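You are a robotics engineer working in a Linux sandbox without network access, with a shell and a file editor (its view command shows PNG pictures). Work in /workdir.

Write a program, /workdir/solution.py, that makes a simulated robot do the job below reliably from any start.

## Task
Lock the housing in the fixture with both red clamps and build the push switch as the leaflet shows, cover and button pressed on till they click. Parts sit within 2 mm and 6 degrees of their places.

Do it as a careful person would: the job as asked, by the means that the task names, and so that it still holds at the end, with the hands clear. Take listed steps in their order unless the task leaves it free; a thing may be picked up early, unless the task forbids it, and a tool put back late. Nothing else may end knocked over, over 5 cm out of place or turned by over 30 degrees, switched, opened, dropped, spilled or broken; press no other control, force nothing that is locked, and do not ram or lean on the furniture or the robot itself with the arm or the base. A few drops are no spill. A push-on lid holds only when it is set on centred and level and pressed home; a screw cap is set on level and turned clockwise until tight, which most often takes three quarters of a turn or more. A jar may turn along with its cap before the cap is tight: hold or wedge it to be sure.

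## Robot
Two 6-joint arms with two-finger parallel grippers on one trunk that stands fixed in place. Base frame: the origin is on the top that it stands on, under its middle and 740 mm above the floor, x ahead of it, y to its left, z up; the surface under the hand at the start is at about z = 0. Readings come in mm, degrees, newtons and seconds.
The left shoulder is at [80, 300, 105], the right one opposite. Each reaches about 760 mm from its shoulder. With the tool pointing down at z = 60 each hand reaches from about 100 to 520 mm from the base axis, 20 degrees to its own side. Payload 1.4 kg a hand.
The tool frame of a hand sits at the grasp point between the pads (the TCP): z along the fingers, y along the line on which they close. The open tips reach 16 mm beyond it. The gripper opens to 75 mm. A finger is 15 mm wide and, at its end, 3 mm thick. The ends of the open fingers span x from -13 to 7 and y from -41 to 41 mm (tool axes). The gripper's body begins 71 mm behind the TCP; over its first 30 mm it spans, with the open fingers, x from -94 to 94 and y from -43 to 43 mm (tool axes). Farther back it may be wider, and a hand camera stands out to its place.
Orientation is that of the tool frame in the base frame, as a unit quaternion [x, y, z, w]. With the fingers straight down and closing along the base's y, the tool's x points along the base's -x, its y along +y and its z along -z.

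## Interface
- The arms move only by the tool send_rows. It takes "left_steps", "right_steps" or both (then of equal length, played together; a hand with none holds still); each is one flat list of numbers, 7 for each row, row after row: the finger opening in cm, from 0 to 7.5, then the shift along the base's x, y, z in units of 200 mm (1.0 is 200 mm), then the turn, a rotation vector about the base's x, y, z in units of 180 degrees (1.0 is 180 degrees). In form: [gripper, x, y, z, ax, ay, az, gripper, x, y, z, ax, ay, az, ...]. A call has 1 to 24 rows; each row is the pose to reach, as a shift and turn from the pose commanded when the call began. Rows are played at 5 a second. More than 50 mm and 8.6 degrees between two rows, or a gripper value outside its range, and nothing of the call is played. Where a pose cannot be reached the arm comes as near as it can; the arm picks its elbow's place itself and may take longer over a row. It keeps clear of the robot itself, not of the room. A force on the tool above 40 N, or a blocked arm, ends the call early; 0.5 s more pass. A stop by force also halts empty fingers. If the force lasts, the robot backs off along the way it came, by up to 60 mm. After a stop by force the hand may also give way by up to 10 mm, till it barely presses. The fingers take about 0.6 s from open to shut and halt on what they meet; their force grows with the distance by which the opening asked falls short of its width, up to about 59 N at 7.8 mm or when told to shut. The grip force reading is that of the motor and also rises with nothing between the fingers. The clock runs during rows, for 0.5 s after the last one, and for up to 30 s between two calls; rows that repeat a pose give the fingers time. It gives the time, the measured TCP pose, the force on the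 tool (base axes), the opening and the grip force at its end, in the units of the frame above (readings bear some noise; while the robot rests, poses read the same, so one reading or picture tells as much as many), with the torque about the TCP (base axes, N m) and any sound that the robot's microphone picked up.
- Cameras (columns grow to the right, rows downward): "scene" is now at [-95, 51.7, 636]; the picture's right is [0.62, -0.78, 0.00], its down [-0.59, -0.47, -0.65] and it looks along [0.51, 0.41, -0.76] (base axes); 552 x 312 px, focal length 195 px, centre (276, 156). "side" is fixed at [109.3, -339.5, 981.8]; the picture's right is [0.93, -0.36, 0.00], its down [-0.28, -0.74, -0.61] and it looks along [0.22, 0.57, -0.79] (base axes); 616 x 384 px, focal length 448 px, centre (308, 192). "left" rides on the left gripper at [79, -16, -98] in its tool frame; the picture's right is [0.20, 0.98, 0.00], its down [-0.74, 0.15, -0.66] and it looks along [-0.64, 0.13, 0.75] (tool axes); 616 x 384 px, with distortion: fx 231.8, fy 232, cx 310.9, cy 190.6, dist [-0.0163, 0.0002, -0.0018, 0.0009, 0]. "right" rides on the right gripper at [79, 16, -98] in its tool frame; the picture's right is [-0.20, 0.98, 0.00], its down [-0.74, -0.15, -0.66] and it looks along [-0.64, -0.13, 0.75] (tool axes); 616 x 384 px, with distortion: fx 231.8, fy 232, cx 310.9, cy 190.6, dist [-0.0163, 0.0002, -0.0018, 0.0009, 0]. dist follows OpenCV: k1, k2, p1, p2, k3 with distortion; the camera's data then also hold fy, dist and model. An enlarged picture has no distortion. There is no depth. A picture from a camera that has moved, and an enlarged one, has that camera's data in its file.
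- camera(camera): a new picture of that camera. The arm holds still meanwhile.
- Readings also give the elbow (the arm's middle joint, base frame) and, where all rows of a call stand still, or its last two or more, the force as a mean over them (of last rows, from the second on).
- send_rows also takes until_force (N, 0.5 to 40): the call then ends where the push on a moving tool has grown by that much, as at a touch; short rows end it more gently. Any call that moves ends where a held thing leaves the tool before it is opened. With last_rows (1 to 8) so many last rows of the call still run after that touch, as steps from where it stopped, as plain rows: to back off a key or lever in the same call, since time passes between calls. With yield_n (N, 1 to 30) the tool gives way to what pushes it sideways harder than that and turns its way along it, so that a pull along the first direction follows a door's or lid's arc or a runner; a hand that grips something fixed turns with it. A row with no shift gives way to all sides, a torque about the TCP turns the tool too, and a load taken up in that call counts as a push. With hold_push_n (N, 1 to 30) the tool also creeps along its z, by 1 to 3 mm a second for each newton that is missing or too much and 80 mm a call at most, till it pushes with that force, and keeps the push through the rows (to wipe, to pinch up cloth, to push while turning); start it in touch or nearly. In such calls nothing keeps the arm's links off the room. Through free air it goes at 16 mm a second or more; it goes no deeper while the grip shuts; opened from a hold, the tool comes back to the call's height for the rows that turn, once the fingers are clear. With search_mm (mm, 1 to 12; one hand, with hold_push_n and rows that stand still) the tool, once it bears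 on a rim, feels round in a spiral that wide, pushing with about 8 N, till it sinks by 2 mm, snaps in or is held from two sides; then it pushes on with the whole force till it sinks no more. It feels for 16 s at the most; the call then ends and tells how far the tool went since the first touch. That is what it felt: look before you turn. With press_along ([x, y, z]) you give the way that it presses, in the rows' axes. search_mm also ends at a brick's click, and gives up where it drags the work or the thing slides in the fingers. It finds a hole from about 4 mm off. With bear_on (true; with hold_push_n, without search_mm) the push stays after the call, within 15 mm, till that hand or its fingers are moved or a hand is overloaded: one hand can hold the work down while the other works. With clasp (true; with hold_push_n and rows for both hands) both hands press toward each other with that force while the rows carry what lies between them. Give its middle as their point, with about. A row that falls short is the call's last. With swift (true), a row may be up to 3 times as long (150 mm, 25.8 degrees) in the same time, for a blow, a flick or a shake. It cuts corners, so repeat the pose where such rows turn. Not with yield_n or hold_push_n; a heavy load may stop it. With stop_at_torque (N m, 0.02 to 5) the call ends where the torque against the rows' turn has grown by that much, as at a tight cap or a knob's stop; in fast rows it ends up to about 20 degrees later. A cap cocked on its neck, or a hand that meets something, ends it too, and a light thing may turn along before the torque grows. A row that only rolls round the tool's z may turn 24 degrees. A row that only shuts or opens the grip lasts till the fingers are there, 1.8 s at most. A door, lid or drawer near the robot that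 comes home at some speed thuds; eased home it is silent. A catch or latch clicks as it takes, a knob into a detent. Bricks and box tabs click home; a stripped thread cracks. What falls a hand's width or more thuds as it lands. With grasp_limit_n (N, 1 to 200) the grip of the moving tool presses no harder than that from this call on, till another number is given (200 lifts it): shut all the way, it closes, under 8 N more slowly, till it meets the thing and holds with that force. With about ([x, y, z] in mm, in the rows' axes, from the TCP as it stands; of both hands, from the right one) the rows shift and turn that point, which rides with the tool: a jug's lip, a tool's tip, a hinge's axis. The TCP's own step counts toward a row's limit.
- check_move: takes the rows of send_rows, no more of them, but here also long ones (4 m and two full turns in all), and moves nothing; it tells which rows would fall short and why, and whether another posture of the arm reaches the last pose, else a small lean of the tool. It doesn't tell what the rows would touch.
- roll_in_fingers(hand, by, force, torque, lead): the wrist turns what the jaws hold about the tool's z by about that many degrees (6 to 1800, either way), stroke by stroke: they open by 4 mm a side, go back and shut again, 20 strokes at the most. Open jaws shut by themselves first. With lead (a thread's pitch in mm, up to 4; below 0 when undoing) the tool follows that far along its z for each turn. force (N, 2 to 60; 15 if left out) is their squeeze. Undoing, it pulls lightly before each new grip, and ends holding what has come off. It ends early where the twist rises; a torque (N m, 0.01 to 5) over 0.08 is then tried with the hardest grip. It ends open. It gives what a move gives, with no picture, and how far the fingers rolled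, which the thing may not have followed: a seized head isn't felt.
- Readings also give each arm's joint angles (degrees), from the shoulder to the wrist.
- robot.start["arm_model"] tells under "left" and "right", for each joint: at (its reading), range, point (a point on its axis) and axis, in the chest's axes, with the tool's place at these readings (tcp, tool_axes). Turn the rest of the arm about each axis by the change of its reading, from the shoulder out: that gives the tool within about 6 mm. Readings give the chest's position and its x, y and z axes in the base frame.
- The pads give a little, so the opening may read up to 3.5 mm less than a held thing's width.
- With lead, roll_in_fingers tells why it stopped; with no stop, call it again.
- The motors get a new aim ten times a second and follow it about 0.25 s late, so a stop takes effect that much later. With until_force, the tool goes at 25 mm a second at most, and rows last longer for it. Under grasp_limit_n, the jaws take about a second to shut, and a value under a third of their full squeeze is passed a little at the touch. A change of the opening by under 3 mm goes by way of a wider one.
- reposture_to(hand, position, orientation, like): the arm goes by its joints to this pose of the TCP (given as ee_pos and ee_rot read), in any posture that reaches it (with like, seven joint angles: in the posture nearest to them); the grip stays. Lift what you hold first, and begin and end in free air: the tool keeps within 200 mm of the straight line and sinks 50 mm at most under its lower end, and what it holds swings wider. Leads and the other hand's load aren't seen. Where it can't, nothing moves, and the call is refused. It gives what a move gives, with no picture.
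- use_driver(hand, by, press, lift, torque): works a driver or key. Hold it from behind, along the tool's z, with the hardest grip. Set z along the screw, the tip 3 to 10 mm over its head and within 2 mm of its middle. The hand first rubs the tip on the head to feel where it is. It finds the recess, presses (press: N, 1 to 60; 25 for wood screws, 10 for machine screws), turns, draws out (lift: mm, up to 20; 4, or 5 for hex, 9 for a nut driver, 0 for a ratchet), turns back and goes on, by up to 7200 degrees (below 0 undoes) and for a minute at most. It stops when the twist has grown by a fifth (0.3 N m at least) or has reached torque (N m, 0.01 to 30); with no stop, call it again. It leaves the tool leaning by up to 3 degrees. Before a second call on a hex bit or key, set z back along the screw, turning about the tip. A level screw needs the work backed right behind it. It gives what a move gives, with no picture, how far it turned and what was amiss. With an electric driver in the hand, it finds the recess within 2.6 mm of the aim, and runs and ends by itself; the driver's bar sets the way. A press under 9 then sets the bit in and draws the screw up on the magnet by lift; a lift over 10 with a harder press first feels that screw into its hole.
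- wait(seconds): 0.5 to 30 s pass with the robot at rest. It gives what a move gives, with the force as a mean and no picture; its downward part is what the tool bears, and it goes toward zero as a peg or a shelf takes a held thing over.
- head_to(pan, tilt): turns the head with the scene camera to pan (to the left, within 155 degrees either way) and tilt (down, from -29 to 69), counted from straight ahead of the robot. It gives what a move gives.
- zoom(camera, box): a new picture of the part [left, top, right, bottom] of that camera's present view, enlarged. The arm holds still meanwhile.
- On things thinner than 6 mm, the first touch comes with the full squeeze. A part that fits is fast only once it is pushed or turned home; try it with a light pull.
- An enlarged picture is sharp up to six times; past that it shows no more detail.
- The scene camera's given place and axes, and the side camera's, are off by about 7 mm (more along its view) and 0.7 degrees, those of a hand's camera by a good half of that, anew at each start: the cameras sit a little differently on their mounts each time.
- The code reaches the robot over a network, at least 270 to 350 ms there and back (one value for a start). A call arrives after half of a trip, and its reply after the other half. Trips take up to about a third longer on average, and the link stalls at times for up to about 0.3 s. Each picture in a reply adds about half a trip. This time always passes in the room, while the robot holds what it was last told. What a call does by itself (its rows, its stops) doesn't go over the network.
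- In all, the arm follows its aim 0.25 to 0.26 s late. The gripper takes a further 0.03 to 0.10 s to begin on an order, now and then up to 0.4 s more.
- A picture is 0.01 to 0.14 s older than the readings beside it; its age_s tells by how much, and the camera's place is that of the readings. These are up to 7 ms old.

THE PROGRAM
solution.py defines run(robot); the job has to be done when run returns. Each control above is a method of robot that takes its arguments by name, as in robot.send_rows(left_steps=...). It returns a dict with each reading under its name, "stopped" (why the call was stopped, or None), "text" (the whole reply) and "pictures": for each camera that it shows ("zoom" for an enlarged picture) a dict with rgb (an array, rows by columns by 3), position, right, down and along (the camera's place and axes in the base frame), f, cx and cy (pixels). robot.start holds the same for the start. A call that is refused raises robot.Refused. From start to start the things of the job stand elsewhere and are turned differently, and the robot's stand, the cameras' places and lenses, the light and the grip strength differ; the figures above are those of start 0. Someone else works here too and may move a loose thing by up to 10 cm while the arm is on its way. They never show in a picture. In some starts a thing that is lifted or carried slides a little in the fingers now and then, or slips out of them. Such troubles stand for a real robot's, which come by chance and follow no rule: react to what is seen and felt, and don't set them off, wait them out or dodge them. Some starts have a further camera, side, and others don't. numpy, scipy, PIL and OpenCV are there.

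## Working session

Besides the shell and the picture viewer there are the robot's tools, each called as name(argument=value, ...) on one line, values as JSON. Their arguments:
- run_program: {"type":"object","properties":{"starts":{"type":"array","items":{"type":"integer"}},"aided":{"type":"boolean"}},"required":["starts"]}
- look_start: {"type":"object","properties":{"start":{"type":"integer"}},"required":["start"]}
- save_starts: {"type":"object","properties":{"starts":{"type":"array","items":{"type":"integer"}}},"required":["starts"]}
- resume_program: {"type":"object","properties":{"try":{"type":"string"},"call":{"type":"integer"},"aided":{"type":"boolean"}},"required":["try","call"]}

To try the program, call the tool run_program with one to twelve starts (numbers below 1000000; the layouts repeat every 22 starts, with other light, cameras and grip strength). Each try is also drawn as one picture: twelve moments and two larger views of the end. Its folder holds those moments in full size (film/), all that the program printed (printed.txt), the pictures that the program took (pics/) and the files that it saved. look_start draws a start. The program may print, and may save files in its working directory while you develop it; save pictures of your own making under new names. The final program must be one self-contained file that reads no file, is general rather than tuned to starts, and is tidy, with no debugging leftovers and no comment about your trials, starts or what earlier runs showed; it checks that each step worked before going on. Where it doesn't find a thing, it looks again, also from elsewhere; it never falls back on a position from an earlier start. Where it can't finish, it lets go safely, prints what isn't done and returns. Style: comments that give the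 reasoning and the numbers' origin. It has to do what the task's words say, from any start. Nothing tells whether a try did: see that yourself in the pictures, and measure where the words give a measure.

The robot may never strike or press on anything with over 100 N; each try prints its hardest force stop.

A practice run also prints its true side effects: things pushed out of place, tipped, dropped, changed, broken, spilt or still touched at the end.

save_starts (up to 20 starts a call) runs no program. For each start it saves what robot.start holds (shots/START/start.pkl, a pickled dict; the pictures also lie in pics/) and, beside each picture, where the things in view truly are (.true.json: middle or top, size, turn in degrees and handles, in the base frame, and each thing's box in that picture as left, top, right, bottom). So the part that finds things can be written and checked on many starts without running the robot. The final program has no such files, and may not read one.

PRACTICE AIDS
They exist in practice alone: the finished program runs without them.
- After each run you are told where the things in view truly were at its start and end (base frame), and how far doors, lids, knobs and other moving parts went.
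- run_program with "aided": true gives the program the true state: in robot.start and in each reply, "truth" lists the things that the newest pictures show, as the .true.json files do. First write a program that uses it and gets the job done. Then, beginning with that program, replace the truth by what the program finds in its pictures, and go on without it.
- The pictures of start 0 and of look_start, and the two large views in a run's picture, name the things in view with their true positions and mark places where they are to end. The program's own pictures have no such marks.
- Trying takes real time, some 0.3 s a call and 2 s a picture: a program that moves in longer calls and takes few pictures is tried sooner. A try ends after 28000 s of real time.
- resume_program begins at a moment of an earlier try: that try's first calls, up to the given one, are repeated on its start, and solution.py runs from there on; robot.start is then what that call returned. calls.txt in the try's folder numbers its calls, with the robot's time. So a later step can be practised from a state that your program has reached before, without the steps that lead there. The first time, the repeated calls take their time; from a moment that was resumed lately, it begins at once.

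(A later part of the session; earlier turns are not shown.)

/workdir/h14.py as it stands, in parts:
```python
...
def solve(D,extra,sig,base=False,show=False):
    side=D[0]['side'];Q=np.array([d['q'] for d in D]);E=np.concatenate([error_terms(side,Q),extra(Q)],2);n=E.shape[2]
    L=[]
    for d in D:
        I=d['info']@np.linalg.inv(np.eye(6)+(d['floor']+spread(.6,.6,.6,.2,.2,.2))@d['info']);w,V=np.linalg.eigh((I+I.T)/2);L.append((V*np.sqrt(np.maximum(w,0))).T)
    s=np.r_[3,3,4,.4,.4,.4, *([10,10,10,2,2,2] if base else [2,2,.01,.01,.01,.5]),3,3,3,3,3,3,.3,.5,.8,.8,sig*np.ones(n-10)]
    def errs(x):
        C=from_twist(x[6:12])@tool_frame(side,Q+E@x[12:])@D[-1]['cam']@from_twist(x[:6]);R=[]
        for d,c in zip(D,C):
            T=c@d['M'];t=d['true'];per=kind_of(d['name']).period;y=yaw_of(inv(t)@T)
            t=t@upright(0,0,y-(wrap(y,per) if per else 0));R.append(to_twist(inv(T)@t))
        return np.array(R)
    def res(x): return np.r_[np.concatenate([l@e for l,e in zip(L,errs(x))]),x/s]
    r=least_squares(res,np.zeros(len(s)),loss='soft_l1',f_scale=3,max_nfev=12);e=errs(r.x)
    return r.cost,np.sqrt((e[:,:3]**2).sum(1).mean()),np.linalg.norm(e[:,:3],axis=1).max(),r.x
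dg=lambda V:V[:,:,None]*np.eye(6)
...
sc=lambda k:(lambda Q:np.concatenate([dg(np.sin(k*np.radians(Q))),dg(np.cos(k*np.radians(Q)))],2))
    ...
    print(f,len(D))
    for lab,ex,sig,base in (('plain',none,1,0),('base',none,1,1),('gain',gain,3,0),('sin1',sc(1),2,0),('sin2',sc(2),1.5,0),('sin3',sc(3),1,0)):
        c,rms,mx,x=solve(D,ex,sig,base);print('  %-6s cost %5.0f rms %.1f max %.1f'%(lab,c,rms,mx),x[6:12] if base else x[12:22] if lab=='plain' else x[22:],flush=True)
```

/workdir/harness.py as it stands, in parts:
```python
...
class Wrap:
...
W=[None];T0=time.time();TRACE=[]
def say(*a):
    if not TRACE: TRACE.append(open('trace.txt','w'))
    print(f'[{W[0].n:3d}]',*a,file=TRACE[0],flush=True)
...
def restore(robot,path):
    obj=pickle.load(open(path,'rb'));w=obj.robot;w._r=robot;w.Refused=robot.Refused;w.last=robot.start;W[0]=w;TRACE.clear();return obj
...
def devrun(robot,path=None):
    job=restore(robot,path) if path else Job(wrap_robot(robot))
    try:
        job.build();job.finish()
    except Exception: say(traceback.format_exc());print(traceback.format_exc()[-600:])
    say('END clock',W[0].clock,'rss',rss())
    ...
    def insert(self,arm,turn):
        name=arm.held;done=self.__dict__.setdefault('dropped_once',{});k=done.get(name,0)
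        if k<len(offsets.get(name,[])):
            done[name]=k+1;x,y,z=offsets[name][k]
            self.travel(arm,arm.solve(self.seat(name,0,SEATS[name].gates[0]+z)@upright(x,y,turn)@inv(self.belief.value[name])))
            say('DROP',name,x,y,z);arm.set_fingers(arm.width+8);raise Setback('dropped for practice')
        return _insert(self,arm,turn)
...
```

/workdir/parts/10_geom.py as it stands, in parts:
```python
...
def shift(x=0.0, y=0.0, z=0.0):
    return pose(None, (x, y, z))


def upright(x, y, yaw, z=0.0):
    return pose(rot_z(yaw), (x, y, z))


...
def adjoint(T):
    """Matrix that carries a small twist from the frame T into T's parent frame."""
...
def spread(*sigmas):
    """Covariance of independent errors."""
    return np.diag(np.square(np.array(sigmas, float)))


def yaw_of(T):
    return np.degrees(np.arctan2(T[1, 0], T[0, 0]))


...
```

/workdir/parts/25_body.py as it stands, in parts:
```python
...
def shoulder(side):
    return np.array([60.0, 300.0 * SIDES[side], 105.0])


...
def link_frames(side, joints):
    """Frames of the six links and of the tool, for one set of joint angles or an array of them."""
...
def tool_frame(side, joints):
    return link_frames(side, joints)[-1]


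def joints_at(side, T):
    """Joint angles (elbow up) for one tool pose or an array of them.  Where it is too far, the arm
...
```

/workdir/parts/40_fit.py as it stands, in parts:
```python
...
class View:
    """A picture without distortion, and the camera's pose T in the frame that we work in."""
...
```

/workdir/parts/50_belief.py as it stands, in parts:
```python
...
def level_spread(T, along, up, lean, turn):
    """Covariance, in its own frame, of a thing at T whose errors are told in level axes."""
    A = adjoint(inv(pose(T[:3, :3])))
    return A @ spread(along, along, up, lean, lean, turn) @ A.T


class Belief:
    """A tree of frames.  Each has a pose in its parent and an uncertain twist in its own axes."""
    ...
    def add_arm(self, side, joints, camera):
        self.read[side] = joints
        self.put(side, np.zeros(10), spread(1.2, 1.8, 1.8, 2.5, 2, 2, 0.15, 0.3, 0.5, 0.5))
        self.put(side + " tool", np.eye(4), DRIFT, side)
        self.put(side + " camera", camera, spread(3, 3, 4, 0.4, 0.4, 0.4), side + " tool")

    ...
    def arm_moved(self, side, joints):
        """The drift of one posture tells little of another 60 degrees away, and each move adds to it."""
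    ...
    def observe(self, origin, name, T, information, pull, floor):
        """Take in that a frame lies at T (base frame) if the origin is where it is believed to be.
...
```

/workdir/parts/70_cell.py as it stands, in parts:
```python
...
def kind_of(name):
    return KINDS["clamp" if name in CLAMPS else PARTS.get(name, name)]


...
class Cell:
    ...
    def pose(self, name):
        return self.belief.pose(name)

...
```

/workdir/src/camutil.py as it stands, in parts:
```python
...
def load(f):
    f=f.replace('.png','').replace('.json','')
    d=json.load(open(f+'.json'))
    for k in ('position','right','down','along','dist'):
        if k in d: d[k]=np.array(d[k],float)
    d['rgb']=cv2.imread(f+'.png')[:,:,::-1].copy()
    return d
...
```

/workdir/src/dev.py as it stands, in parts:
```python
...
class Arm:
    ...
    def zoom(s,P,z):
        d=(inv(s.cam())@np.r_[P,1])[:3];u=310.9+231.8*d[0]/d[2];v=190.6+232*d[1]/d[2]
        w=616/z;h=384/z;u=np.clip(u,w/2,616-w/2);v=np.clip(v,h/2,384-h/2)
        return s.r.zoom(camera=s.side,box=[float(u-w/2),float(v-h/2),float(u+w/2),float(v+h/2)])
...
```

```bash
cd /workdir && sed -i 's/\*(\[10,10,10,2,2,2\] if base else \[2,2,.01,.01,.01,.5\])/*base/; s/loss=.soft_l1.,f_scale=3,max_nfev=12/x_scale=s,max_nfev=12/' h14.py && python3 - <<'EOF'
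s=open('/workdir/h14.py').read()
s=s[:s.index("    for lab,ex")]+'''    PL=[30,30,.01,.01,.01,.01];Z=[30,30,10,.01,.01,.01];TI=[30,30,10,2,2,.01]
    for lab,ex,sig,base in (('planar',none,1,PL),('z',none,1,Z),('tilt',none,1,TI),('gain',gain,3,PL),('sin1',sc(1),2,PL),('tiltgain',gain,3,TI)):
        c,rms,mx,x=solve(D,ex,sig,base);print('  %-8s cost %5.0f rms %.1f max %.1f'%(lab,c,rms,mx),x[6:11],x[12:22],x[22:28],flush=True)
'''
open('/workdir/h14.py','w').write(s)
EOF
(python3 h14.py cal_055_start145.pkl cal_053_start121.pkl cal_056_start141.pkl cal_055_start153.pkl > /tmp/a.txt & python3 h14.py cal_056_start136.pkl cal_055_start149.pkl cal_055_start151.pkl cal_056_start135.pkl > /tmp/b.txt; wait); cat /tmp/a.txt /tmp/b.txt
```

```text
cal_055_start145.pkl 42
  planar   cost   384 rms 2.5 max 8.8 [-19.85  -2.69  -0.    -0.    -0.01] [ 0.25 -2.29  4.13 -5.31 -0.24 -1.96  0.19 -0.69  1.24  1.01] []
  z        cost   364 rms 2.4 max 7.7 [-19.51  -2.75  -7.87   0.    -0.01] [ 0.27 -2.35  4.12 -4.7  -0.27 -1.98  0.19 -0.81  0.79 -0.4 ] []
  tilt     cost   304 rms 2.3 max 7.6 [-19.05  -2.79  -6.22  -0.35  -1.34] [ 0.29 -0.18  2.32 -4.66 -0.33 -2.01  0.13 -0.53  0.7   0.43] []
  gain     cost   325 rms 2.3 max 7.9 [-20.34  -2.98  -0.    -0.    -0.01] [ 0.32  5.03  1.25 -5.8  -0.26 -2.05 -0.65 -0.02  0.64 -0.05] [-0.04  5.3  -0.38 -0.13 -0.66 -0.05]
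  sin1     cost   322 rms 2.2 max 7.2 [-20.28  -2.4   -0.     0.    -0.01] [ 0.44  1.31  0.88 -7.48  1.63 -1.95 -0.34  0.33  0.42  0.36] [-0.01  3.1  -0.22 -0.48 -0.55 -0.05]
  tiltgain cost   270 rms 2.1 max 7.4 [-19.73  -3.03  -1.16  -0.35  -1.26] [ 0.33  5.78  0.08 -5.31 -0.3  -2.09 -0.56  0.06  0.47  0.35] [-0.02  4.33 -0.37 -0.24 -0.66 -0.07]
cal_053_start121.pkl 42
  planar   cost   189 rms 1.9 max 5.8 [15.64  1.22 -0.    0.   -0.01] [-0.53 -0.73  2.48  2.82  0.86  2.09  0.08 -0.31  0.9   2.05] []
  z        cost   166 rms 1.7 max 5.7 [16.02  1.37 -8.23  0.01 -0.01] [-0.5  -0.78  1.86  3.77  0.82  2.05  0.08 -0.34  0.48  0.93] []
  tilt     cost   139 rms 1.7 max 5.5 [16.06  1.35 -8.61 -0.01 -0.63] [-0.45  0.18  0.34  3.9   0.75  2.    0.05 -0.11  0.41  1.15] []
  gain     cost   167 rms 1.8 max 5.8 [14.33  1.85 -0.    0.01 -0.01] [-0.57  2.24  1.09  2.59  0.81  2.06 -0.24 -0.04  0.68  1.12] [-0.24  1.89 -0.19  0.12 -0.37  0.09]
  sin1     cost   165 rms 1.8 max 5.7 [14.29  1.98 -0.    0.01 -0.01] [-0.37  0.84  1.35  1.11  1.28  2.21 -0.15 -0.04  0.75  1.29] [-0.2   1.51 -0.16 -0.54 -0.35  0.1 ]
  tiltgain cost   131 rms 1.6 max 5.6 [15.18  1.64 -7.85 -0.02 -0.64] [-0.48  1.54 -0.49  4.31  0.73  2.   -0.1  -0.    0.2   0.78] [-0.14  0.8  -0.14 -0.4  -0.38  0.11]
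cal_056_start141.pkl 46
  planar   cost   347 rms 2.0 max 5.3 [-9.71 -5.14 -0.   -0.02 -0.02] [-0.58 -1.77  3.59 -3.62  2.75 -1.39  0.14 -0.51  0.97  0.63] []
  z        cost   337 rms 1.9 max 5.2 [-9.63 -5.19 -7.43 -0.02 -0.02] [-0.57 -1.79  3.78 -3.31  2.78 -1.4   0.14 -0.61  0.4  -0.27] []
  tilt     cost   172 rms 1.5 max 3.8 [-9.41 -5.25 -1.41 -0.39 -1.09] [-0.6  -0.01  0.77 -3.45  2.79 -1.36  0.06 -0.03  0.54  0.42] []
  gain     cost   328 rms 1.9 max 4.9 [-10.1   -5.15  -0.    -0.02  -0.02] [-0.59  3.88  1.35 -2.53  2.73 -1.4  -0.5  -0.19  0.89 -0.78] [-0.08  4.7   0.02 -0.65 -1.87  0.02]
  sin1     cost   321 rms 1.9 max 4.6 [-9.91 -5.36 -0.   -0.02 -0.02] [-0.63  0.59  1.47 -3.85  2.32 -1.41 -0.5  -0.02  0.97 -0.73] [-0.07  5.28  0.05 -0.58 -1.78  0.01]
  tiltgain cost   165 rms 1.4 max 3.2 [-9.6  -5.14 -0.84 -0.38 -1.09] [-0.62  1.32  0.2  -2.42  2.75 -1.35 -0.11 -0.01  0.51 -0.62] [-0.03  0.92 -0.23 -0.76 -1.62  0.01]
cal_055_start153.pkl 45
  planar   cost   206 rms 1.8 max 4.1 [ 7.78 -1.68 -0.   -0.01 -0.02] [ 0.06 -0.6   0.93  1.21  0.24 -0.62  0.04 -0.04  0.59  1.25] []
  z        cost   199 rms 1.8 max 4.0 [ 7.96 -1.63 -4.48 -0.01 -0.02] [ 0.06 -0.69  0.64  1.69  0.26 -0.61  0.05 -0.06  0.3   0.64] []
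  tilt     cost   151 rms 1.5 max 5.9 [ 8.37 -1.82 -5.25 -0.09 -0.55] [-0.05 -0.28 -0.49  1.78  0.46 -0.53  0.05  0.13  0.32  1.  ] []
  gain     cost   200 rms 1.8 max 4.1 [ 7.59 -1.77 -0.   -0.01 -0.02] [ 0.07 -0.06  0.48  1.49  0.27 -0.61 -0.02  0.01  0.53 -0.03] [-0.04  0.35 -0.11 -0.13 -1.05 -0.01]
  sin1     cost   186 rms 1.7 max 4.3 [ 7.73 -1.85 -0.   -0.01 -0.01] [-0.   -0.75 -0.28 -0.18 -1.14 -0.57 -0.2   0.28  0.71  0.03] [ 0.    2.37 -0.01 -0.42 -1.16 -0.04]
  tiltgain cost   145 rms 1.5 max 5.8 [ 8.16 -1.92 -5.59 -0.06 -0.58] [-0.03  0.12 -1.09  2.63  0.47 -0.52  0.    0.14  0.16 -0.06] [-0.04  0.14 -0.15 -0.51 -1.07 -0.01]
cal_056_start136.pkl 42
  planar   cost   206 rms 1.9 max 4.7 [12.53 -3.87 -0.    0.01 -0.02] [ 0.03 -0.53  0.81  1.77 -0.09 -3.22  0.04  0.05  0.83  1.34] []
  z        cost   198 rms 1.9 max 4.7 [12.62 -3.94 -5.99  0.01 -0.02] [ 0.05 -0.57  0.89  2.21 -0.1  -3.24  0.05 -0.03  0.39  0.58] []
  tilt     cost   118 rms 1.3 max 4.5 [12.92 -3.72 -5.9   0.14 -0.89] [ 0.26  0.39  0.13  2.29 -0.4  -3.43  0.02  0.06  0.48  1.41] []
  gain     cost   200 rms 1.8 max 4.8 [12.29 -3.87 -0.    0.01 -0.02] [ 0.01 -1.47  1.48  0.83 -0.08 -3.23  0.16  0.02  0.87  1.29] [-0.07 -0.81  0.07  0.59  0.16 -0.05]
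  sin1     cost   193 rms 1.8 max 5.0 [12.21 -3.95 -0.    0.01 -0.01] [ 0.14 -2.66  2.86  1.14  0.52 -3.21  0.24 -0.04  1.    1.26] [-0.05 -1.39 -0.19  0.77  0.04 -0.07]
  tiltgain cost   116 rms 1.3 max 4.6 [12.94 -3.68 -5.2   0.14 -0.91] [ 0.25 -1.13  0.8   2.02 -0.4  -3.42  0.18 -0.03  0.53  1.26] [ 0.01 -1.35 -0.09  0.11 -0.17 -0.04]
cal_055_start149.pkl 48
  planar   cost   355 rms 2.1 max 3.8 [12.    1.73 -0.    0.   -0.01] [ 0.29 -0.83  3.34  1.54 -1.29  0.13  0.07 -0.36  0.67  0.76] []
  z        cost   301 rms 1.9 max 3.2 [ 12.67   2.63 -10.75   0.01  -0.01] [ 0.22 -0.96  2.38  2.84 -1.42  0.2   0.07 -0.39  0.14 -0.77] []
  tilt     cost   242 rms 1.6 max 3.1 [ 13.39   4.08 -12.89   0.27  -0.79] [ 0.28 -0.13  0.17  3.13 -1.83  0.17  0.07 -0.06  0.1  -0.21] []
  gain     cost   300 rms 2.0 max 3.7 [10.76  2.87 -0.    0.01 -0.01] [ 0.16  2.07  2.64  0.73 -1.37  0.13 -0.25 -0.14  0.43  0.57] [-0.34  1.59 -0.41  0.22  0.33 -0.02]
  sin1     cost   300 rms 2.0 max 4.0 [10.71  3.16 -0.    0.01 -0.01] [ 0.49  1.97  2.43  0.91  0.44  0.13 -0.23 -0.11  0.45  0.42] [-0.25  1.31 -0.46  0.3   0.24 -0.05]
  tiltgain cost   229 rms 1.5 max 3.2 [ 12.49   4.36 -10.94   0.24  -0.79] [ 0.21  0.39  0.43  2.78 -1.81  0.15  0.02 -0.06 -0.    0.63] [-0.2   0.02 -0.25 -0.17  0.53 -0.02]
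cal_055_start151.pkl 47
  planar   cost   329 rms 2.5 max 8.0 [14.13 -0.1  -0.    0.01 -0.02] [ 0.24 -0.94  4.16  1.49 -0.6   1.16  0.06 -0.48  1.02  2.49] []
  z        cost   307 rms 2.4 max 8.1 [14.31  0.25 -7.57  0.02 -0.02] [ 0.2  -0.99  4.12  2.25 -0.63  1.2   0.06 -0.61  0.63  1.58] []
  tilt     cost   141 rms 1.7 max 7.1 [15.4   0.95 -9.19  0.23 -1.35] [ 0.38  0.44  1.08  2.19 -1.11  1.03  0.05 -0.04  0.33  1.89] []
  gain     cost   287 rms 2.4 max 8.4 [12.98  0.44 -0.    0.01 -0.02] [ 0.22  2.69  2.36  2.5  -0.68  1.13 -0.35 -0.24  0.56 -0.06] [-0.2   2.4  -0.38 -0.88 -2.27  0.03]
  sin1     cost   280 rms 2.4 max 8.2 [12.67  1.35 -0.    0.01 -0.02] [ 0.58  1.71  0.81  3.69 -0.71  1.3  -0.48  0.16  0.45 -0.05] [-0.09  3.96 -0.27  0.03 -2.36  0.05]
  tiltgain cost   128 rms 1.6 max 7.2 [14.66  1.11 -6.11  0.21 -1.34] [ 0.37  2.12  0.48  2.27 -1.13  1.02 -0.14  0.09  0.24  0.52] [-0.1   0.97 -0.3  -0.42 -1.41  0.01]
cal_056_start135.pkl 42
  planar   cost   169 rms 1.6 max 3.6 [-13.03   3.76  -0.     0.01  -0.01] [ 0.18 -1.21  1.91 -3.82 -0.93  3.83  0.1  -0.27  0.73  0.63] []
  z        cost   161 rms 1.5 max 3.5 [-12.72   3.89  -4.91   0.01  -0.01] [ 0.18 -1.32  1.26 -3.18 -0.96  3.83  0.1  -0.25  0.45  0.07] []
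  tilt     cost   138 rms 1.4 max 3.2 [-12.57   3.9   -4.92   0.06  -0.5 ] [ 0.25 -0.72 -0.24 -3.02 -1.06  3.78  0.09 -0.01  0.43  0.73] []
  gain     cost   152 rms 1.5 max 3.2 [-13.05   4.06  -0.     0.01  -0.01] [ 0.15 -1.2   1.89 -3.86 -0.93  3.83  0.09 -0.26  0.62 -0.14] [-0.01 -0.38 -0.38 -0.1  -0.41 -0.14]
  sin1     cost   144 rms 1.5 max 3.5 [-13.14   4.41  -0.     0.01  -0.01] [ 0.23 -1.02  0.18 -3.92 -0.33  3.96 -0.16  0.23  0.46 -0.4 ] [ 0.02  2.21 -0.19  0.08 -0.61 -0.17]
  tiltgain cost   123 rms 1.3 max 3.0 [-12.84   4.15  -4.55   0.01  -0.56] [ 0.21 -1.16 -0.13 -2.51 -1.04  3.78  0.15 -0.09  0.26  0.04] [-0.02 -0.86 -0.39 -0.56 -0.58 -0.12]
```

```bash
cd /workdir && sed -i 's/    return r.cost,np.sqrt/    if show:\n        for d,ee in zip(D,e):\n            if norm(ee[:3])>show: T=tool_frame(side,d["q"])@d["cam"]@d["M"];print("   ",d["c"],d["name"],np.round(d["q"]),"rad\/tan\/z",rot_z(-d["q"][0])@T[:3,:3]@ee[:3],"cam",d["M"][:3,:3]@ee[:3],np.round(d["M"][:3,3]))\n    return r.cost,np.sqrt/' h14.py && cat > h15.py <<'EOF'
from h14 import *
np.set_printoptions(precision=1)
for f in sys.argv[1:]:
    D=pickle.load(open(f,'rb'));print(f)
    solve(D,none,1,[30,30,10,2,2,.01],2.4)
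EOF
python3 h15.py cal_055_start145.pkl cal_053_start121.pkl cal_056_start141.pkl cal_055_start153.pkl cal_056_start136.pkl cal_055_start149.pkl cal_055_start151.pkl cal_056_start135.pkl
```

```text
cal_055_start145.pkl
    22 fixture [-11. -15.  11. -15.  -3.  86.] rad/tan/z [ 3.   0.3 -2.5] cam [-2.1 -2.1  2.7] [  23. -125.  341.]
    30 button [-58.  28.  -6.  -6.  -1. -53.] rad/tan/z [0.4 0.6 3.2] cam [ 0.2  1.6 -2.9] [ -6. -77. 182.]
    88 fixture [ -7.  25. -16. -16.  16.  52.] rad/tan/z [4.3 1.7 3.1] cam [-3.1  4.5  1.2] [  28. -158.  128.]
    142 orange terminal [ 18.  63. -60. -32.  -2.  77.] rad/tan/z [-7.3 -2.1  0.7] cam [ 6.   0.9 -4.7] [ 46. -45. 172.]
    268 fixture [-10.  22. -12. -13.  -6. -33.] rad/tan/z [-3.1  1.8  3.6] cam [ 0.2  0.1 -5.1] [ -28. -105.  222.]
    270 green terminal [-32.  47. -36. -13.  -8. -52.] rad/tan/z [-1.5  1.4  1.5] cam [-0.1 -0.3 -2.5] [  3. -44. 170.]
    338 lamp [-13.  49. -28. -54.  34.  36.] rad/tan/z [-0.9 -1.6  2.8] cam [-0.4  2.6 -2. ] [  2. -63. 174.]
cal_053_start121.pkl
    43 button [-81.  25.  -5. -13.  -2. -56.] rad/tan/z [-1.6 -0.1  3.6] cam [-1.5  1.3 -3.3] [139.   1. 210.]
    48 lamp [  8.  20.  -3. -11.  -2. -83.] rad/tan/z [1.9 3.7 3.7] cam [ 2.5  0.5 -4.9] [-25. -90. 196.]
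    171 orange terminal [ 17.  63. -57. -53.   2. -78.] rad/tan/z [-2.3 -1.1 -0.2] cam [-2.   1.2 -1. ] [-53. -53. 139.]
    394 button [-69.  41. -24. -29.  -7. -46.] rad/tan/z [-0.8  2.   1.3] cam [ 1.2  0.  -2.2] [ -8. -30. 159.]
cal_056_start141.pkl
    48 lamp [ 44.  35. -26. -11.  -1. -83.] rad/tan/z [-1.2  0.5  3.6] cam [-0.9  1.9 -3.2] [ -8. -64. 213.]
    341 fixture [-36.   1.  11. -11.  -2. -52.] rad/tan/z [-1.2  0.2 -2.4] cam [-0.5 -2.4  1.2] [ -4. -92. 230.]
    362 button [-47.  33.  -6. -34.  -9. -34.] rad/tan/z [-0.3  2.1  1.6] cam [ 1.6  0.7 -2. ] [ -4. -25. 145.]
cal_055_start153.pkl
    33 button [-18.  28.  -8. -42.  -2.  84.] rad/tan/z [-0.9 -1.1  2.1] cam [-0.4  0.6 -2.4] [ 20. -66. 175.]
    37 lamp [ 83.   5.  13. -24.  -1.  81.] rad/tan/z [-0.1 -0.9  5.8] cam [-0.8  3.3 -4.8] [ 20. -81. 196.]
cal_056_start136.pkl
    84 button [-26.   5.   6. -18.  -2.  88.] rad/tan/z [-0.6 -1.9  4. ] cam [ 0.5  1.1 -4.3] [-22. -88. 248.]
    90 lamp [ 14.  -2.  21. -26.   0. -25.] rad/tan/z [-1.1 -0.1  2.5] cam [-0.3  1.2 -2.4] [-12. -79. 202.]
cal_055_start149.pkl
    51 contact unit [-20.  53. -57.  -6.   2. -84.] rad/tan/z [0.  0.4 2.5] cam [ 0.6  1.4 -2.1] [-28. -71. 183.]
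    54 housing [ 16.  70. -61. -69.  -2.  61.] rad/tan/z [-2.2 -1.4  0.7] cam [ 0.   0.3 -2.7] [ 78.   2. 123.]
    135 contact unit [-17.  43. -33. -23.  19.  59.] rad/tan/z [ 0.6  1.5 -2.3] cam [ 0.2 -1.3  2.5] [  2. -49. 162.]
    320 lamp [ -5.  62. -58. -35.  14.  23.] rad/tan/z [-2.6 -0.8  0.9] cam [ 0.8  0.2 -2.8] [  8. -36. 134.]
    367 fixture [ -24.    9.    2.  -14.    2. -112.] rad/tan/z [-0.4  1.6 -2.1] cam [-0.7 -2.5  0.7] [ -0. -86. 223.]
    375 fixture [ -24.    7.    8.  -19.    0. -112.] rad/tan/z [-1.4  2.8  0.1] cam [-1.9 -1.7 -1.8] [ -2. -80. 208.]
cal_055_start151.pkl
    48 lamp [ -0.  25.  -8.  -9.  -1. -56.] rad/tan/z [-0.4  2.2  6.7] cam [ 0.7  2.5 -6.6] [-12. -82. 208.]
    168 orange terminal [ 29.  67. -60. -53.  -2.  92.] rad/tan/z [-2.6 -1.1  0.7] cam [ 1.6  0.9 -2.3] [ 48. -11. 175.]
cal_056_start135.pkl
    33 fixture [-11. -17.  12. -14.  -3.  85.] rad/tan/z [ 2.3  0.5 -1.4] cam [-1.8 -1.   1.8] [   6. -124.  333.]
    41 button [-95.  35. -23. -14.   2. -86.] rad/tan/z [-0.8 -0.2  2.3] cam [-0.7  1.5 -1.8] [-11. -79. 176.]
    44 lamp [  8.  33. -22. -13.   1. -87.] rad/tan/z [-1.   1.8  2.4] cam [-0.4 -0.  -3.2] [ -8. -64. 215.]
    57 contact unit [ 16.  56. -57. -31.   3. -90.] rad/tan/z [-2.5 -1.9  0.2] cam [-2.3  2.1 -0.3] [-16. -76. 258.]
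    123 contact unit [ 21.  68. -55. -63.  -2.  90.] rad/tan/z [-1.3 -1.1  2.7] cam [-0.9  0.7 -3. ] [ 56.  -4. 167.]
```

```bash
cd /workdir && cat >> harness.py <<'EOF'
def watch_sends(limit=None):
    np.set_printoptions(precision=1,suppress=True,linewidth=200)
    _send=Arm.send;_follow=Arm.follow
    def send(self,commands,**o):
        if limit and W[0].n>=limit: raise SystemExit
        m=_send(self,commands,**o)
        say('     send',len(commands),'cmd',self.command,'err',m-self.command,'mm',(tool_frame(self.side,m)-tool_frame(self.side,self.command))[:3,3],'F',np.array(W[0].last[self.side+'_wrist_force']));return m
    def follow(self,path,touching=False):
        say('     follow',self.joints,'->',*np.array(path)[-3:]);return _follow(self,path,touching)
    Arm.send=send;Arm.follow=follow
EOF
cat > solution.py <<'EOF'
import sys;sys.path.insert(0,'/workdir')
from harness import *
def run(robot):
    watch_sends(166)
    with suppress(SystemExit): devrun(robot,'/workdir/runs/055_start145/cp_151.pkl')
EOF
```

```text
(no output)
```

resume_program(try="055_start145", call=151)

```text
start 145: the program ran to its end; ended at 398 s after 15 calls; force stops 0; side effects: none; picture: runs/058_start145/film.png
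truly, at the start (base frame, mm): long switch housing middle [261.0, 273.0, 11.0], turned 79.0 degrees; orange mains terminal middle [632.0, 439.0, 13.0], turned 55.0 degrees; green load terminal middle [445.0, 64.0, 13.0], turned -176.0 degrees; contact unit middle [513.0, 465.0, 20.0], turned 78.0 degrees; cord grip middle [335.0, 57.0, 12.0], turned 49.0 degrees; cord grip middle [257.0, 42.0, 12.0], turned -114.0 degrees; pilot lamp middle [652.0, 258.0, 16.0], turned -75.0 degrees; switch cover middle [276.0, -102.0, 10.0], turned -123.0 degrees; button cap middle [229.0, 75.0, 8.0], turned 125.0 degrees; left swing clamp middle [442.0, 270.0, 83.0], turned to 0.0 degrees (shut 90.0, open 0.0); right swing clamp middle [324.0, 152.0, 83.0], turned to 0.0 degrees (shut 90.0, open 0.0); leaflet middle [582.0, -25.0, 133.0], turned -134.0 degrees
truly, at the end (base frame, mm): long switch housing middle [386.0, 209.0, 73.0], turned -135.0 degrees; orange mains terminal middle [639.0, 407.0, 11.0], turned 42.0 degrees; green load terminal middle [445.0, 64.0, 13.0], turned -176.0 degrees; contact unit middle [381.0, 214.0, 89.0], turned -135.0 degrees; cord grip middle [335.0, 57.0, 12.0], turned 49.0 degrees; cord grip middle [257.0, 42.0, 12.0], turned -114.0 degrees; pilot lamp middle [652.0, 258.0, 16.0], turned -75.0 degrees; switch cover middle [276.0, -102.0, 10.0], turned -123.0 degrees; button cap middle [229.0, 75.0, 8.0], turned 125.0 degrees; left swing clamp middle [442.0, 265.0, 83.0], turned to 90.0 degrees (shut 90.0, open 0.0); right swing clamp middle [329.0, 152.0, 83.0], turned to 90.0 degrees (shut 90.0, open 0.0); leaflet middle [582.0, -25.0, 133.0], turned -134.0 degrees
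truly, parts that move: left swing clamp turns from 90 (shut) to 0 (open) degrees: 0 at the start, 0 to 90 on the way, 90 at the end; right swing clamp turns from 90 (shut) to 0 (open) degrees: 0 at the start, 0 to 90 on the way, 90 at the end
setback: something is in the left arm's way
setback: the orange terminal is not where it was
setback: something is in the left arm's way
```

```bash
cd /workdir && d=$(ls -d runs/058* | tail -1); cat $d/trace.txt | cut -c1-220
```

```text
[151] ADVANCE orange terminal clock 335.9
[151] choice orange terminal 24.8 ('left', '(-8.7 7.3 12.5 | 83.7 39.0 39.0)', '(0.0 0.0 0.0 | 0.0 0.0 0.0)', np.float64(44.0))
[151] stroke orange terminal -4.3150548726064795 ('left', '(657.1 408.0 36.0 | -138.4 75.7 -32.7)', array([ 15.,  50., -29., -52.,  -2., 108.]), array([-105.,    0.,    0.]), array([-11.7, -22.8,  20.8]))
[151]    route left [ 15.  48. -29. -52.  -2. 108.] 2 0.1s
[151]      follow [ 18.   61.4 -64.4 -16.7  -1.6  84.5] -> [ 14.8  47.8 -37.3 -42.8  -2.1 108.4] [ 14.8  48.  -28.7 -51.7  -2.1 108.4]
[152]      send 12 cmd [ 15.2  50.  -30.5 -47.4  -2.3 110.5] err [ 0.3 -3.   0.4 -1.3 -1.2 -0.3] mm [ 4.9  1.  31.3] F [-11.8  -3.1   2.2]
[152]      follow [ 15.1  45.5 -27.7 -53.9  -3.7 108.4] -> [ 15.1  45.5 -27.7 -53.9  -3.7 108.4]
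[153]      send 3 cmd [ 15.4  47.3 -30.3 -48.2  -2.9 110.5] err [ 0.1  0.8  2.  -0.5 -0.3 -0.1] mm [ -6.5  -1.2 -19.7] F [-3.7 -1.6 -2.4]
[153]      follow [ 15.1  46.5 -25.9 -53.9  -3.6 108.5] -> [ 14.8  47.8 -37.3 -42.8  -2.1 108.4]
[154]      send 4 cmd [ 15.   49.8 -39.9 -36.9  -1.  109.7] err [ 0.3 -0.4  1.2 -1.3 -0.6  0.4] mm [0.9 2.  0.2] F [-4.5 -1.6 -2.4]
[154] SETBACK something is in the left arm's way 
[154] ADVANCE orange terminal clock 353.1
[154] choice orange terminal 24.9 ('left', '(-8.7 7.3 12.5 | 83.7 39.0 39.0)', '(0.0 0.0 0.0 | 0.0 0.0 0.0)', np.float64(44.0))
[154] stroke orange terminal -4.22980086647567 ('left', '(657.2 408.4 36.1 | 69.2 137.8 25.1)', array([  6.,  63., -55., -37.,   2., -60.]), array([-105.,    0.,    0.]), array([-11.9, -22.8,  21.3]))
[154]    route left [  6.  60. -55. -37.   2. -60.] 2 0.1s
[154]      follow [ 14.9  47.8 -36.4 -43.5  -2.  108.4] -> [  5.8  48.7 -45.4 -35.6   2.5 -59.7] [  6.   60.1 -55.1 -37.4   2.3 -60. ]
[157]      send 50 cmd [  7.1  61.9 -57.7 -33.    1.9 -58.7] err [-0.3 -1.6  0.3  0.2  0.6  0.3] mm [-0.1 -1.6 14.9] F [-0.4 -1.4  1.6]
[158]    fit orange terminal sup 0.16 mer 0.11 L1356 f839 off (0.4 -8.6 -1.4 | -1.6 1.8 -0.2) sig 4.5 1.4 0.7s
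[158] SETBACK the orange terminal is not where it was 
[158] ADVANCE orange terminal clock 368.6
[158] FIND orange terminal
[159] inspect orange terminal [657. 406.  12.] 1 (np.float64(0.45), np.float64(1.18), '(664.5 398.5 -5.0 | 0.0 -0.5 -24.9)')
[159] inspect orange terminal [672. 397.  12.] 1 (np.float64(0.44), np.float64(1.18), '(664.5 398.5 -5.0 | 0.0 -0.5 -24.9)')
[159] inspect orange terminal [645. 411.  25.] 1 (np.float64(0.2), np.float64(0.91), '(664.1 402.0 -4.5 | -0.0 0.1 -11.5)')
[159] inspect orange terminal [659. 403.  25.] 1 (np.float64(0.44), np.float64(1.18), '(664.5 398.5 -5.0 | 0.0 -0.5 -24.9)')
[159] inspect orange terminal [672. 397.  13.] 6 (np.float64(0.74), np.float64(1.65), '(659.3 389.0 11.4 | -50.4 79.8 51.1)')
[159] inspect orange terminal [657. 406.  13.] 6 (np.float64(0.74), np.float64(1.65), '(659.3 389.0 11.4 | -50.4 79.8 51.1)')
[159] inspect orange terminal [660. 403.  25.] 6 (np.float64(0.74), np.float64(1.65), '(659.3 389.0 11.4 | -50.4 79.8 51.1)')
[159] inspect orange terminal [646. 411.  25.] 6 (np.float64(0.71), np.float64(1.61), '(667.1 412.9 8.7 | 88.1 -21.4 -16.6)')
[159] FOUND orange terminal (659.5 388.9 11.0 | -50.5 79.7 51.0)
[159] ADVANCE orange terminal clock 368.6
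[159] choice orange terminal 26.7 ('left', '(-8.7 7.3 12.5 | 83.7 39.0 39.0)', '(-0.1 -1.5 0.1 | -7.7 0.0 -9.2)', np.float64(50.0))
[159] stroke orange terminal -3.939847613486184 ('left', '(677.3 403.6 35.2 | -85.0 114.6 -23.9)', array([ 14.,  55., -36., -59.,  -3.,  60.]), array([-105.,    0.,    0.]), array([-12.7, -18.1,  26.2]))
[159]    route left [ 14.  53. -36. -59.  -3.  60.] 3 0.1s
[159]      follow [  6.1  59.1 -55.3 -38.    2.2 -60.1] -> [  5.9  47.3 -44.9 -36.5   2.4 -59.9] [ 13.9  53.3 -45.9 -49.7  -3.1  60.4] [ 13.9  52.9 -36.  -59.1  -3.1  60.4]
[162]      send 49 cmd [ 14.7  53.  -37.8 -54.6  -3.2  62.4] err [-0.1 -0.9 -1.4  1.6  0.5 -0.3] mm [-0.2  0.  14.1] F [-0.9 -0.6  2.9]
[162]      follow [ 13.8  50.9 -36.8 -58.2  -2.9  60.3] -> [ 13.8  50.9 -36.8 -58.2  -2.9  60.3]
[163]      send 3 cmd [ 14.7  52.7 -38.9 -53.3  -3.   62.3] err [-0.1 -0.4 -0.4  0.4  0.4 -0.3] mm [0.2 0.1 6.2] F [-4.  -0.7 -0.4]
[163]      follow [ 13.8  50.9 -36.9 -58.2  -2.9  60.3] -> [ 13.9  53.3 -45.9 -49.7  -3.1  60.4]
[164]      send 5 cmd [ 14.9  55.4 -48.6 -43.7  -3.5  62.6] err [-0.3 -1.  -0.1 -0.3  0.5 -0.6] mm [ 1.7 -0.8 11. ] F [-11.7  -3.5  -2.1]
[164] SETBACK something is in the left arm's way 
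[164] ADVANCE orange terminal clock 391.2
[164] choice orange terminal 26.7 ('left', '(-8.7 7.3 12.5 | 83.7 39.0 39.0)', '(-0.1 -1.5 0.1 | -7.7 0.0 -9.2)', np.float64(50.0))
[164] stroke orange terminal -3.546335839627316 ('left', '(673.8 393.1 31.4 | -103.7 79.4 -48.8)', array([  14.,   45.,    2., -103.,   -4.,   94.]), array([-105.,    0.,    0.]), array([-12.2, -21.9,  16.9]))
[164]    route left [  14.   42.    2. -103.   -4.   94.] 1 0.0s
[164]      follow [ 13.9  53.  -46.3 -49.3  -3.2  60.3] -> [  13.7   42.2    1.5 -103.    -3.8   93.5]
[165]      send 10 cmd [ 13.9  42.6  -0.3 -98.3  -4.3  95.8] err [ 0.3  1.6 -0.5  1.   0.6 -0.5] mm [ -2.4   4.4 -17.2] F [ 8.4  2.9 -3. ]
[166]    fit orange terminal sup 0.71 mer 0.68 L1545 f1032 off (1.0 7.4 -5.1 | 0.5 -0.6 -0.3) sig 4.6 1.4 0.2s
[166]      follow [  13.7   42.9    1.2 -102.5   -4.    93.7] -> [  13.8   42.     4.7 -105.2   -4.1   93.1]
```

```bash
cd /workdir && cat > solution.py <<'EOF'
import sys;sys.path.insert(0,'/workdir')
from harness import *
def run(robot):
    job=restore(robot,'/workdir/runs/055_start145/cp_151.pkl');arm=job.arms['left']
    np.set_printoptions(precision=1,suppress=True,linewidth=200)
    def go(q,n,watch=5):
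        q=np.array(q,float);m=arm.send(np.linspace(arm.command,q,n+1)[1:]);t0=W[0].clock
        if watch: say('MOVE',q,n)
        for k in range(watch):
            say('  t %.2f'%(W[0].clock-t0),(m-q)[1:4],(tool_frame('left',m)-tool_frame('left',q))[:3,3])
            r=W[0].zoom(camera='left',box=[300,180,330,200]);m=joints_at('left',View(r['pictures']['zoom']).given@inv(arm.mount))
    A=[15,53,-64,-25,0,90];B=[15,37,-29,-44,0,90];C=[15,40,-64,-25,0,90];D=[15,24,-29,-44,0,90]
    go(A,16,0)
    for n in (5,10,20):
        go(B,n);go(A,n)
    for n in (4,10):
        go(C,n);go(A,n)
    go(B,20,0)
    for n in (4,):
        go(D,n);go(B,n)
EOF
```

```text
(no output)
```

resume_program(try="055_start145", call=151)

```text
start 145: the program ran to its end; ended at 404 s after 74 calls; force stops 0; side effects: none; picture: runs/059_start145/film.png
truly, at the start (base frame, mm): long switch housing middle [261.0, 273.0, 11.0], turned 79.0 degrees; orange mains terminal middle [632.0, 439.0, 13.0], turned 55.0 degrees; green load terminal middle [445.0, 64.0, 13.0], turned -176.0 degrees; contact unit middle [513.0, 465.0, 20.0], turned 78.0 degrees; cord grip middle [335.0, 57.0, 12.0], turned 49.0 degrees; cord grip middle [257.0, 42.0, 12.0], turned -114.0 degrees; pilot lamp middle [652.0, 258.0, 16.0], turned -75.0 degrees; switch cover middle [276.0, -102.0, 10.0], turned -123.0 degrees; button cap middle [229.0, 75.0, 8.0], turned 125.0 degrees; left swing clamp middle [442.0, 270.0, 83.0], turned to 0.0 degrees (shut 90.0, open 0.0); right swing clamp middle [324.0, 152.0, 83.0], turned to 0.0 degrees (shut 90.0, open 0.0); leaflet middle [582.0, -25.0, 133.0], turned -134.0 degrees
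truly, at the end (base frame, mm): long switch housing middle [386.0, 209.0, 73.0], turned -135.0 degrees; orange mains terminal middle [606.0, 414.0, 11.0], turned -104.0 degrees; green load terminal middle [445.0, 64.0, 13.0], turned -176.0 degrees; contact unit middle [381.0, 214.0, 89.0], turned -135.0 degrees; cord grip middle [335.0, 57.0, 12.0], turned 49.0 degrees; cord grip middle [257.0, 42.0, 12.0], turned -114.0 degrees; pilot lamp middle [652.0, 258.0, 16.0], turned -75.0 degrees; switch cover middle [276.0, -102.0, 10.0], turned -123.0 degrees; button cap middle [229.0, 75.0, 8.0], turned 125.0 degrees; left swing clamp middle [442.0, 265.0, 83.0], turned to 90.0 degrees (shut 90.0, open 0.0); right swing clamp middle [329.0, 152.0, 83.0], turned to 90.0 degrees (shut 90.0, open 0.0); leaflet middle [582.0, -25.0, 133.0], turned -134.0 degrees
truly, parts that move: left swing clamp turns from 90 (shut) to 0 (open) degrees: 0 at the start, 0 to 90 on the way, 90 at the end; right swing clamp turns from 90 (shut) to 0 (open) degrees: 0 at the start, 0 to 90 on the way, 90 at the end
```

```bash
cd /workdir && d=$(ls -d runs/059* | tail -1); cat $d/trace.txt | cut -c1-220
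```

```text
[153] MOVE [ 15.  37. -29. -44.   0.  90.] 5
[153]   t 0.00 [ 1.1 -0.5  1.5] [ -3.1  -0.2 -10.6]
[154]   t 0.00 [-0.4  0.8 -0.2] [-2.5  0.8 -0.7]
[155]   t 0.00 [-0.8  1.1 -0.8] [-1.6  1.   2. ]
[156]   t 0.00 [-0.6  0.7 -0.4] [-1.7  0.8  2.3]
[157]   t 0.00 [-0.6  0.7 -0.4] [-1.7  0.8  2.2]
[159] MOVE [ 15.  53. -64. -25.   0.  90.] 5
[159]   t 0.00 [-0.  -0.4 -0.5] [1.6 1.5 4.4]
[160]   t 0.00 [ 1.9 -2.5  1.4] [ 0.7  1.5 -6.8]
[161]   t 0.00 [ 2.7 -2.5  2.1] [ -0.9   1.  -16. ]
[162]   t 0.00 [ 3.1 -4.2  2.5] [  1.    2.  -10.2]
[163]   t 0.00 [ 3.  -4.   2.3] [  1.    1.9 -10.3]
[165] MOVE [ 15.  37. -29. -44.   0.  90.] 10
[165]   t 0.00 [ 1.8 -0.6  1.7] [ -3.   -0.4 -17.2]
[166]   t 0.00 [1.9 0.9 1.2] [ -6.4  -1.  -27.1]
[167]   t 0.00 [1.8 1.  1.1] [ -6.1  -0.9 -26.4]
[168]   t 0.00 [1.8 1.  1.1] [ -6.1  -0.9 -26.4]
[169]   t 0.00 [1.8 0.5 1. ] [ -4.6  -0.3 -23.3]
[171] MOVE [ 15.  53. -64. -25.   0.  90.] 10
[171]   t 0.00 [ 0.7 -1.8  0.6] [1.2 0.5 3.4]
[172]   t 0.00 [ 3.5 -4.2  3. ] [ -0.5   0.9 -15.2]
[173]   t 0.00 [ 3.8 -5.3  3.2] [  1.    1.1 -12.1]
[174]   t 0.00 [ 3.9 -5.5  3.3] [  1.2   1.1 -12. ]
[175]   t 0.00 [ 3.8 -5.3  3.1] [  1.2   1.2 -12. ]
[177] MOVE [ 15.  37. -29. -44.   0.  90.] 20
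[177]   t 0.00 [ 1.9 -1.4  1.4] [  0.3  -0.  -11.8]
[178]   t 0.00 [ 1.9 -1.4  1.3] [  0.6   0.5 -12. ]
[179]   t 0.00 [ 1.9 -1.4  1.3] [  0.6   0.5 -12. ]
[180]   t 0.00 [ 1.9 -1.4  1.3] [  0.6   0.5 -12. ]
[181]   t 0.00 [ 1.9 -1.3  1.3] [  0.6   0.4 -12. ]
[183] MOVE [ 15.  53. -64. -25.   0.  90.] 20
[183]   t 0.00 [ 0.4 -1.8  0.8] [0.4 0.  5.6]
[184]   t 0.00 [ 1.5 -4.1  1.8] [1.3 0.8 7.4]
[185]   t 0.00 [ 1.1 -2.9  1.4] [0.6 0.4 4.5]
[186]   t 0.00 [ 1.1 -2.9  1.4] [0.6 0.4 4.5]
[187]   t 0.00 [ 1.  -2.8  1.4] [0.6 0.4 4.4]
[189] MOVE [ 15.  40. -64. -25.   0.  90.] 4
[189]   t 0.00 [ 4.2 -4.7  2. ] [  8.4   1.6 -15.8]
[190]   t 0.00 [ 5.1 -7.1  2.9] [  8.8   2.3 -11.8]
[191]   t 0.00 [ 4.9 -6.7  2.7] [  8.7   2.3 -11.8]
[192]   t 0.00 [ 5.  -7.   2.9] [  8.7   2.3 -11.7]
[193]   t 0.00 [ 5.  -6.9  2.8] [  8.7   2.3 -11.7]
[195] MOVE [ 15.  53. -64. -25.   0.  90.] 4
[195]   t 0.00 [ 0.4 -0.   0.8] [-2.3 -0.7 -5.9]
[196]   t 0.00 [ 1.6 -2.9  2. ] [-0.6  0.4 -2.6]
[197]   t 0.00 [ 1.4 -2.3  1.4] [-0.   0.5 -2.4]
[198]   t 0.00 [ 1.4 -2.3  1.4] [-0.   0.5 -2.4]
[199]   t 0.00 [ 1.4 -2.4  1.5] [-0.   0.5 -2.4]
[201] MOVE [ 15.  40. -64. -25.   0.  90.] 10
[201]   t 0.00 [ 2.4 -1.3  0.5] [  6.8   1.1 -16.4]
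[202]   t 0.00 [ 3.2 -3.3  1.2] [  7.3   1.5 -12.5]
[203]   t 0.00 [ 3.1 -3.3  1.1] [  7.3   1.5 -12.5]
[204]   t 0.00 [ 3.1 -3.2  1.1] [  7.2   1.5 -12.3]
[205]   t 0.00 [ 3.2 -3.3  1.2] [  7.2   1.5 -12.2]
[207] MOVE [ 15.  53. -64. -25.   0.  90.] 10
[207]   t 0.00 [-0.5 -1.4  0.6] [-0.8  0.3 12.7]
[208]   t 0.00 [-0.5 -1.2  0.4] [-0.6  1.2 11.9]
[209]   t 0.00 [-0.4 -1.3  0.4] [-0.6  1.2 11.9]
[210]   t 0.00 [-0.5 -1.2  0.4] [-0.7  1.2 11.8]
[211]   t 0.00 [-0.4 -1.3  0.4] [-0.7  1.2 11.8]
[214] MOVE [ 15.  24. -29. -44.   0.  90.] 4
[214]   t 0.00 [ 1.3  0.2 -0.3] [  4.1   0.1 -11.9]
[215]   t 0.00 [ 1.4 -0.1 -0.3] [  4.6   0.4 -10.8]
[216]   t 0.00 [ 1.4 -0.1 -0.3] [  4.6   0.4 -10.7]
[217]   t 0.00 [ 1.4 -0.1 -0.3] [  4.7   0.4 -10.6]
[218]   t 0.00 [ 1.4 -0.1 -0.3] [  4.7   0.4 -10.6]
[220] MOVE [ 15.  37. -29. -44.   0.  90.] 4
[220]   t 0.00 [-0.4 -1.4  1.1] [-0.  -0.2 10.8]
[221]   t 0.00 [-0.3 -1.6  1.1] [ 0.4  0.3 11.5]
[222]   t 0.00 [-0.3 -1.6  1.1] [ 0.4  0.3 11.4]
[223]   t 0.00 [-0.3 -1.5  1. ] [ 0.4  0.3 11.3]
[224]   t 0.00 [-0.3 -1.6  1.1] [ 0.4  0.3 11.3]
```

```bash
cd /workdir && cat > h16.py <<'EOF'
from lib import *
import lib,glob
np.set_printoptions(linewidth=220,suppress=True,precision=2)
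plain=lib.error_terms
def simple(side,q):
    T=plain(side,q);X=np.zeros(T.shape[:-1]+(2,));c,s=np.cos(np.radians(q[...,0])),np.sin(np.radians(q[...,0]))
    X[...,1,0]=c;X[...,4,0]=s;X[...,1,1]=-s;X[...,4,1]=c
    return np.concatenate([T,X],-1)
def exact(side,q):
    *links,T=link_frames(side,q);J=np.array([adjoint(inv(shift(*shoulder(side)))@l)[:,3+a] for l,a in zip(links,JOINT_AXES)]).T
    return np.c_[plain(side,q),np.linalg.solve(J.T@J+.05*np.eye(6),J.T)[:,[4,3,2]]]
def replay(D,terms,mean,sig,drift):
    lib.error_terms=terms;lib.DRIFT=drift;B=Belief();side=D[0]['side'];B.add_arm(side,D[0]['q'],D[-1]['cam'])
    B2=Belief();B2.read=B.read;B2.put(side,np.array(mean,float),spread(*sig));B2.put(side+' tool',np.eye(4),drift,side);B2.put(side+' camera',D[-1]['cam'],spread(1,1,2,.4,.4,.4),side+' tool');B=B2
    cam=side+' camera';out=[];first=[]
    for k,d in enumerate(D):
        B.arm_moved(side,d['q']);n=d['name'];T=B.pose(cam)@d['M']
        new=n not in B.rows
        if new: G=upright(*T[:2,3],yaw_of(T));B.put(n,G,level_spread(G,100,.3,.1,30))
        E=B.pose(n)
        if not kind_of(n).period: B.value[n]=B.value[n]  
        if k>3: (first if new else out).append((n!='fixture',*(T-E)[:3,3]))
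        R=upright(0,0,-yaw_of(inv(E)@T)) if not kind_of(n).period else np.eye(4);A=adjoint(R)
        B.observe(cam,n,T@R,A.T@d['info']@A,np.zeros(6),A.T@d['floor']@A)
    return out,first,B.value[side]
S0=[1.2,1.8,1.8,2.5,2,2,.15,.3,.5,.5];DR=lib.DRIFT;M1=[0,0,0,0,0,0,.06,0,.45,.8];S1=[1.2,1.2,1.5,3,2,2.2,.08,.2,.3,.5]
for lab,terms,mean,sig in (('plain',plain,[0]*10,S0),('plainmean',plain,[0,-1.1,2.6,0,0,0,.09,-.3,.85,1.2],[1.2,1.2,1.5,3,2,2.2,.08,.25,.3,.6]),('simple',simple,[0]*12,S0+[.9,.3]),('simplemean',simple,M1+[-.9,0],S1+[.4,.3]),('exact',exact,[0]*13,S0+[.9,.3,6]),('exactmean',exact,M1+[-.9,0,-6],S1+[.4,.3,3])):
    O=[];F=[];V=[]
    for f in sorted(glob.glob('cal_05[356]*.pkl')):
        o,fi,v=replay(pickle.load(open(f,'rb')),terms,mean,sig,DR);O+=o;F+=fi;V.append(v)
    O=np.array(O);F=np.array(F);st=lambda X:'xy %.2f/%.1f z %.2f/%.1f'%(np.sqrt((X[:,1:3]**2).sum(1).mean()),np.percentile(np.hypot(*X[:,1:3].T),95),np.sqrt((X[:,3]**2).mean()),np.percentile(abs(X[:,3]),95))
    print('%-11s'%lab,'parts',st(O[O[:,0]==1]),'| fixture',st(O[O[:,0]==0]),'| first',st(F));print('     ',np.mean(V,0),np.std(V,0))
EOF
python3 h16.py
```

```text
plain       parts xy 2.40/4.4 z 1.83/3.6 | fixture xy 1.44/2.6 z 1.05/1.9 | first xy 0.00/0.0 z 2.57/5.4
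      [-0.03 -0.42  0.78 -0.25  0.17  0.17  0.04 -0.06  0.28  0.17] [0.16 0.24 0.63 2.81 1.14 2.08 0.02 0.09 0.1  0.11]
plainmean   parts xy 2.33/4.4 z 1.76/3.3 | fixture xy 1.33/2.5 z 1.02/1.9 | first xy 0.00/0.0 z 2.44/5.0
      [-0.06 -0.74  2.53 -0.36  0.16  0.14  0.06 -0.37  0.73  1.24] [0.17 0.27 0.55 2.79 1.13 2.09 0.02 0.08 0.09 0.16]
simple      parts xy 2.33/4.3 z 1.04/2.1 | fixture xy 1.45/2.5 z 0.95/1.7 | first xy 0.00/0.0 z 1.80/3.3
      [ 0.    0.29  0.06 -0.27 -0.04  0.05  0.04  0.08  0.29  0.23 -0.85 -0.04] [0.15 0.36 0.42 2.8  1.3  1.93 0.02 0.06 0.08 0.11 0.26 0.17]
simplemean  parts xy 2.25/4.2 z 1.05/2.3 | fixture xy 1.36/2.4 z 0.94/1.7 | first xy 0.00/0.0 z 1.79/3.8
      [ 0.01  0.26  0.28 -0.27 -0.05  0.03  0.04  0.04  0.44  0.94 -0.89 -0.04] [0.16 0.31 0.41 2.81 1.29 1.94 0.02 0.05 0.06 0.09 0.22 0.18]
exact       parts xy 2.24/4.2 z 1.01/2.1 | fixture xy 1.35/2.4 z 0.94/1.8 | first xy 0.00/0.0 z 1.83/3.3
      [ 0.02  0.   -0.06  0.12 -0.04  0.01  0.05  0.07  0.27  0.21 -0.89 -0.04 -2.64] [0.21 0.32 0.35 3.02 1.28 1.96 0.02 0.06 0.07 0.11 0.29 0.18 1.92]
exactmean   parts xy 2.17/3.9 z 1.04/2.1 | fixture xy 1.26/2.3 z 0.92/1.7 | first xy 0.00/0.0 z 1.76/3.5
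      [ 0.03 -0.04 -0.04  0.39 -0.05 -0.02  0.05  0.02  0.42  0.91 -0.94 -0.04 -4.28] [0.24 0.29 0.34 2.99 1.28 1.97 0.02 0.05 0.06 0.09 0.25 0.18 1.45]
```

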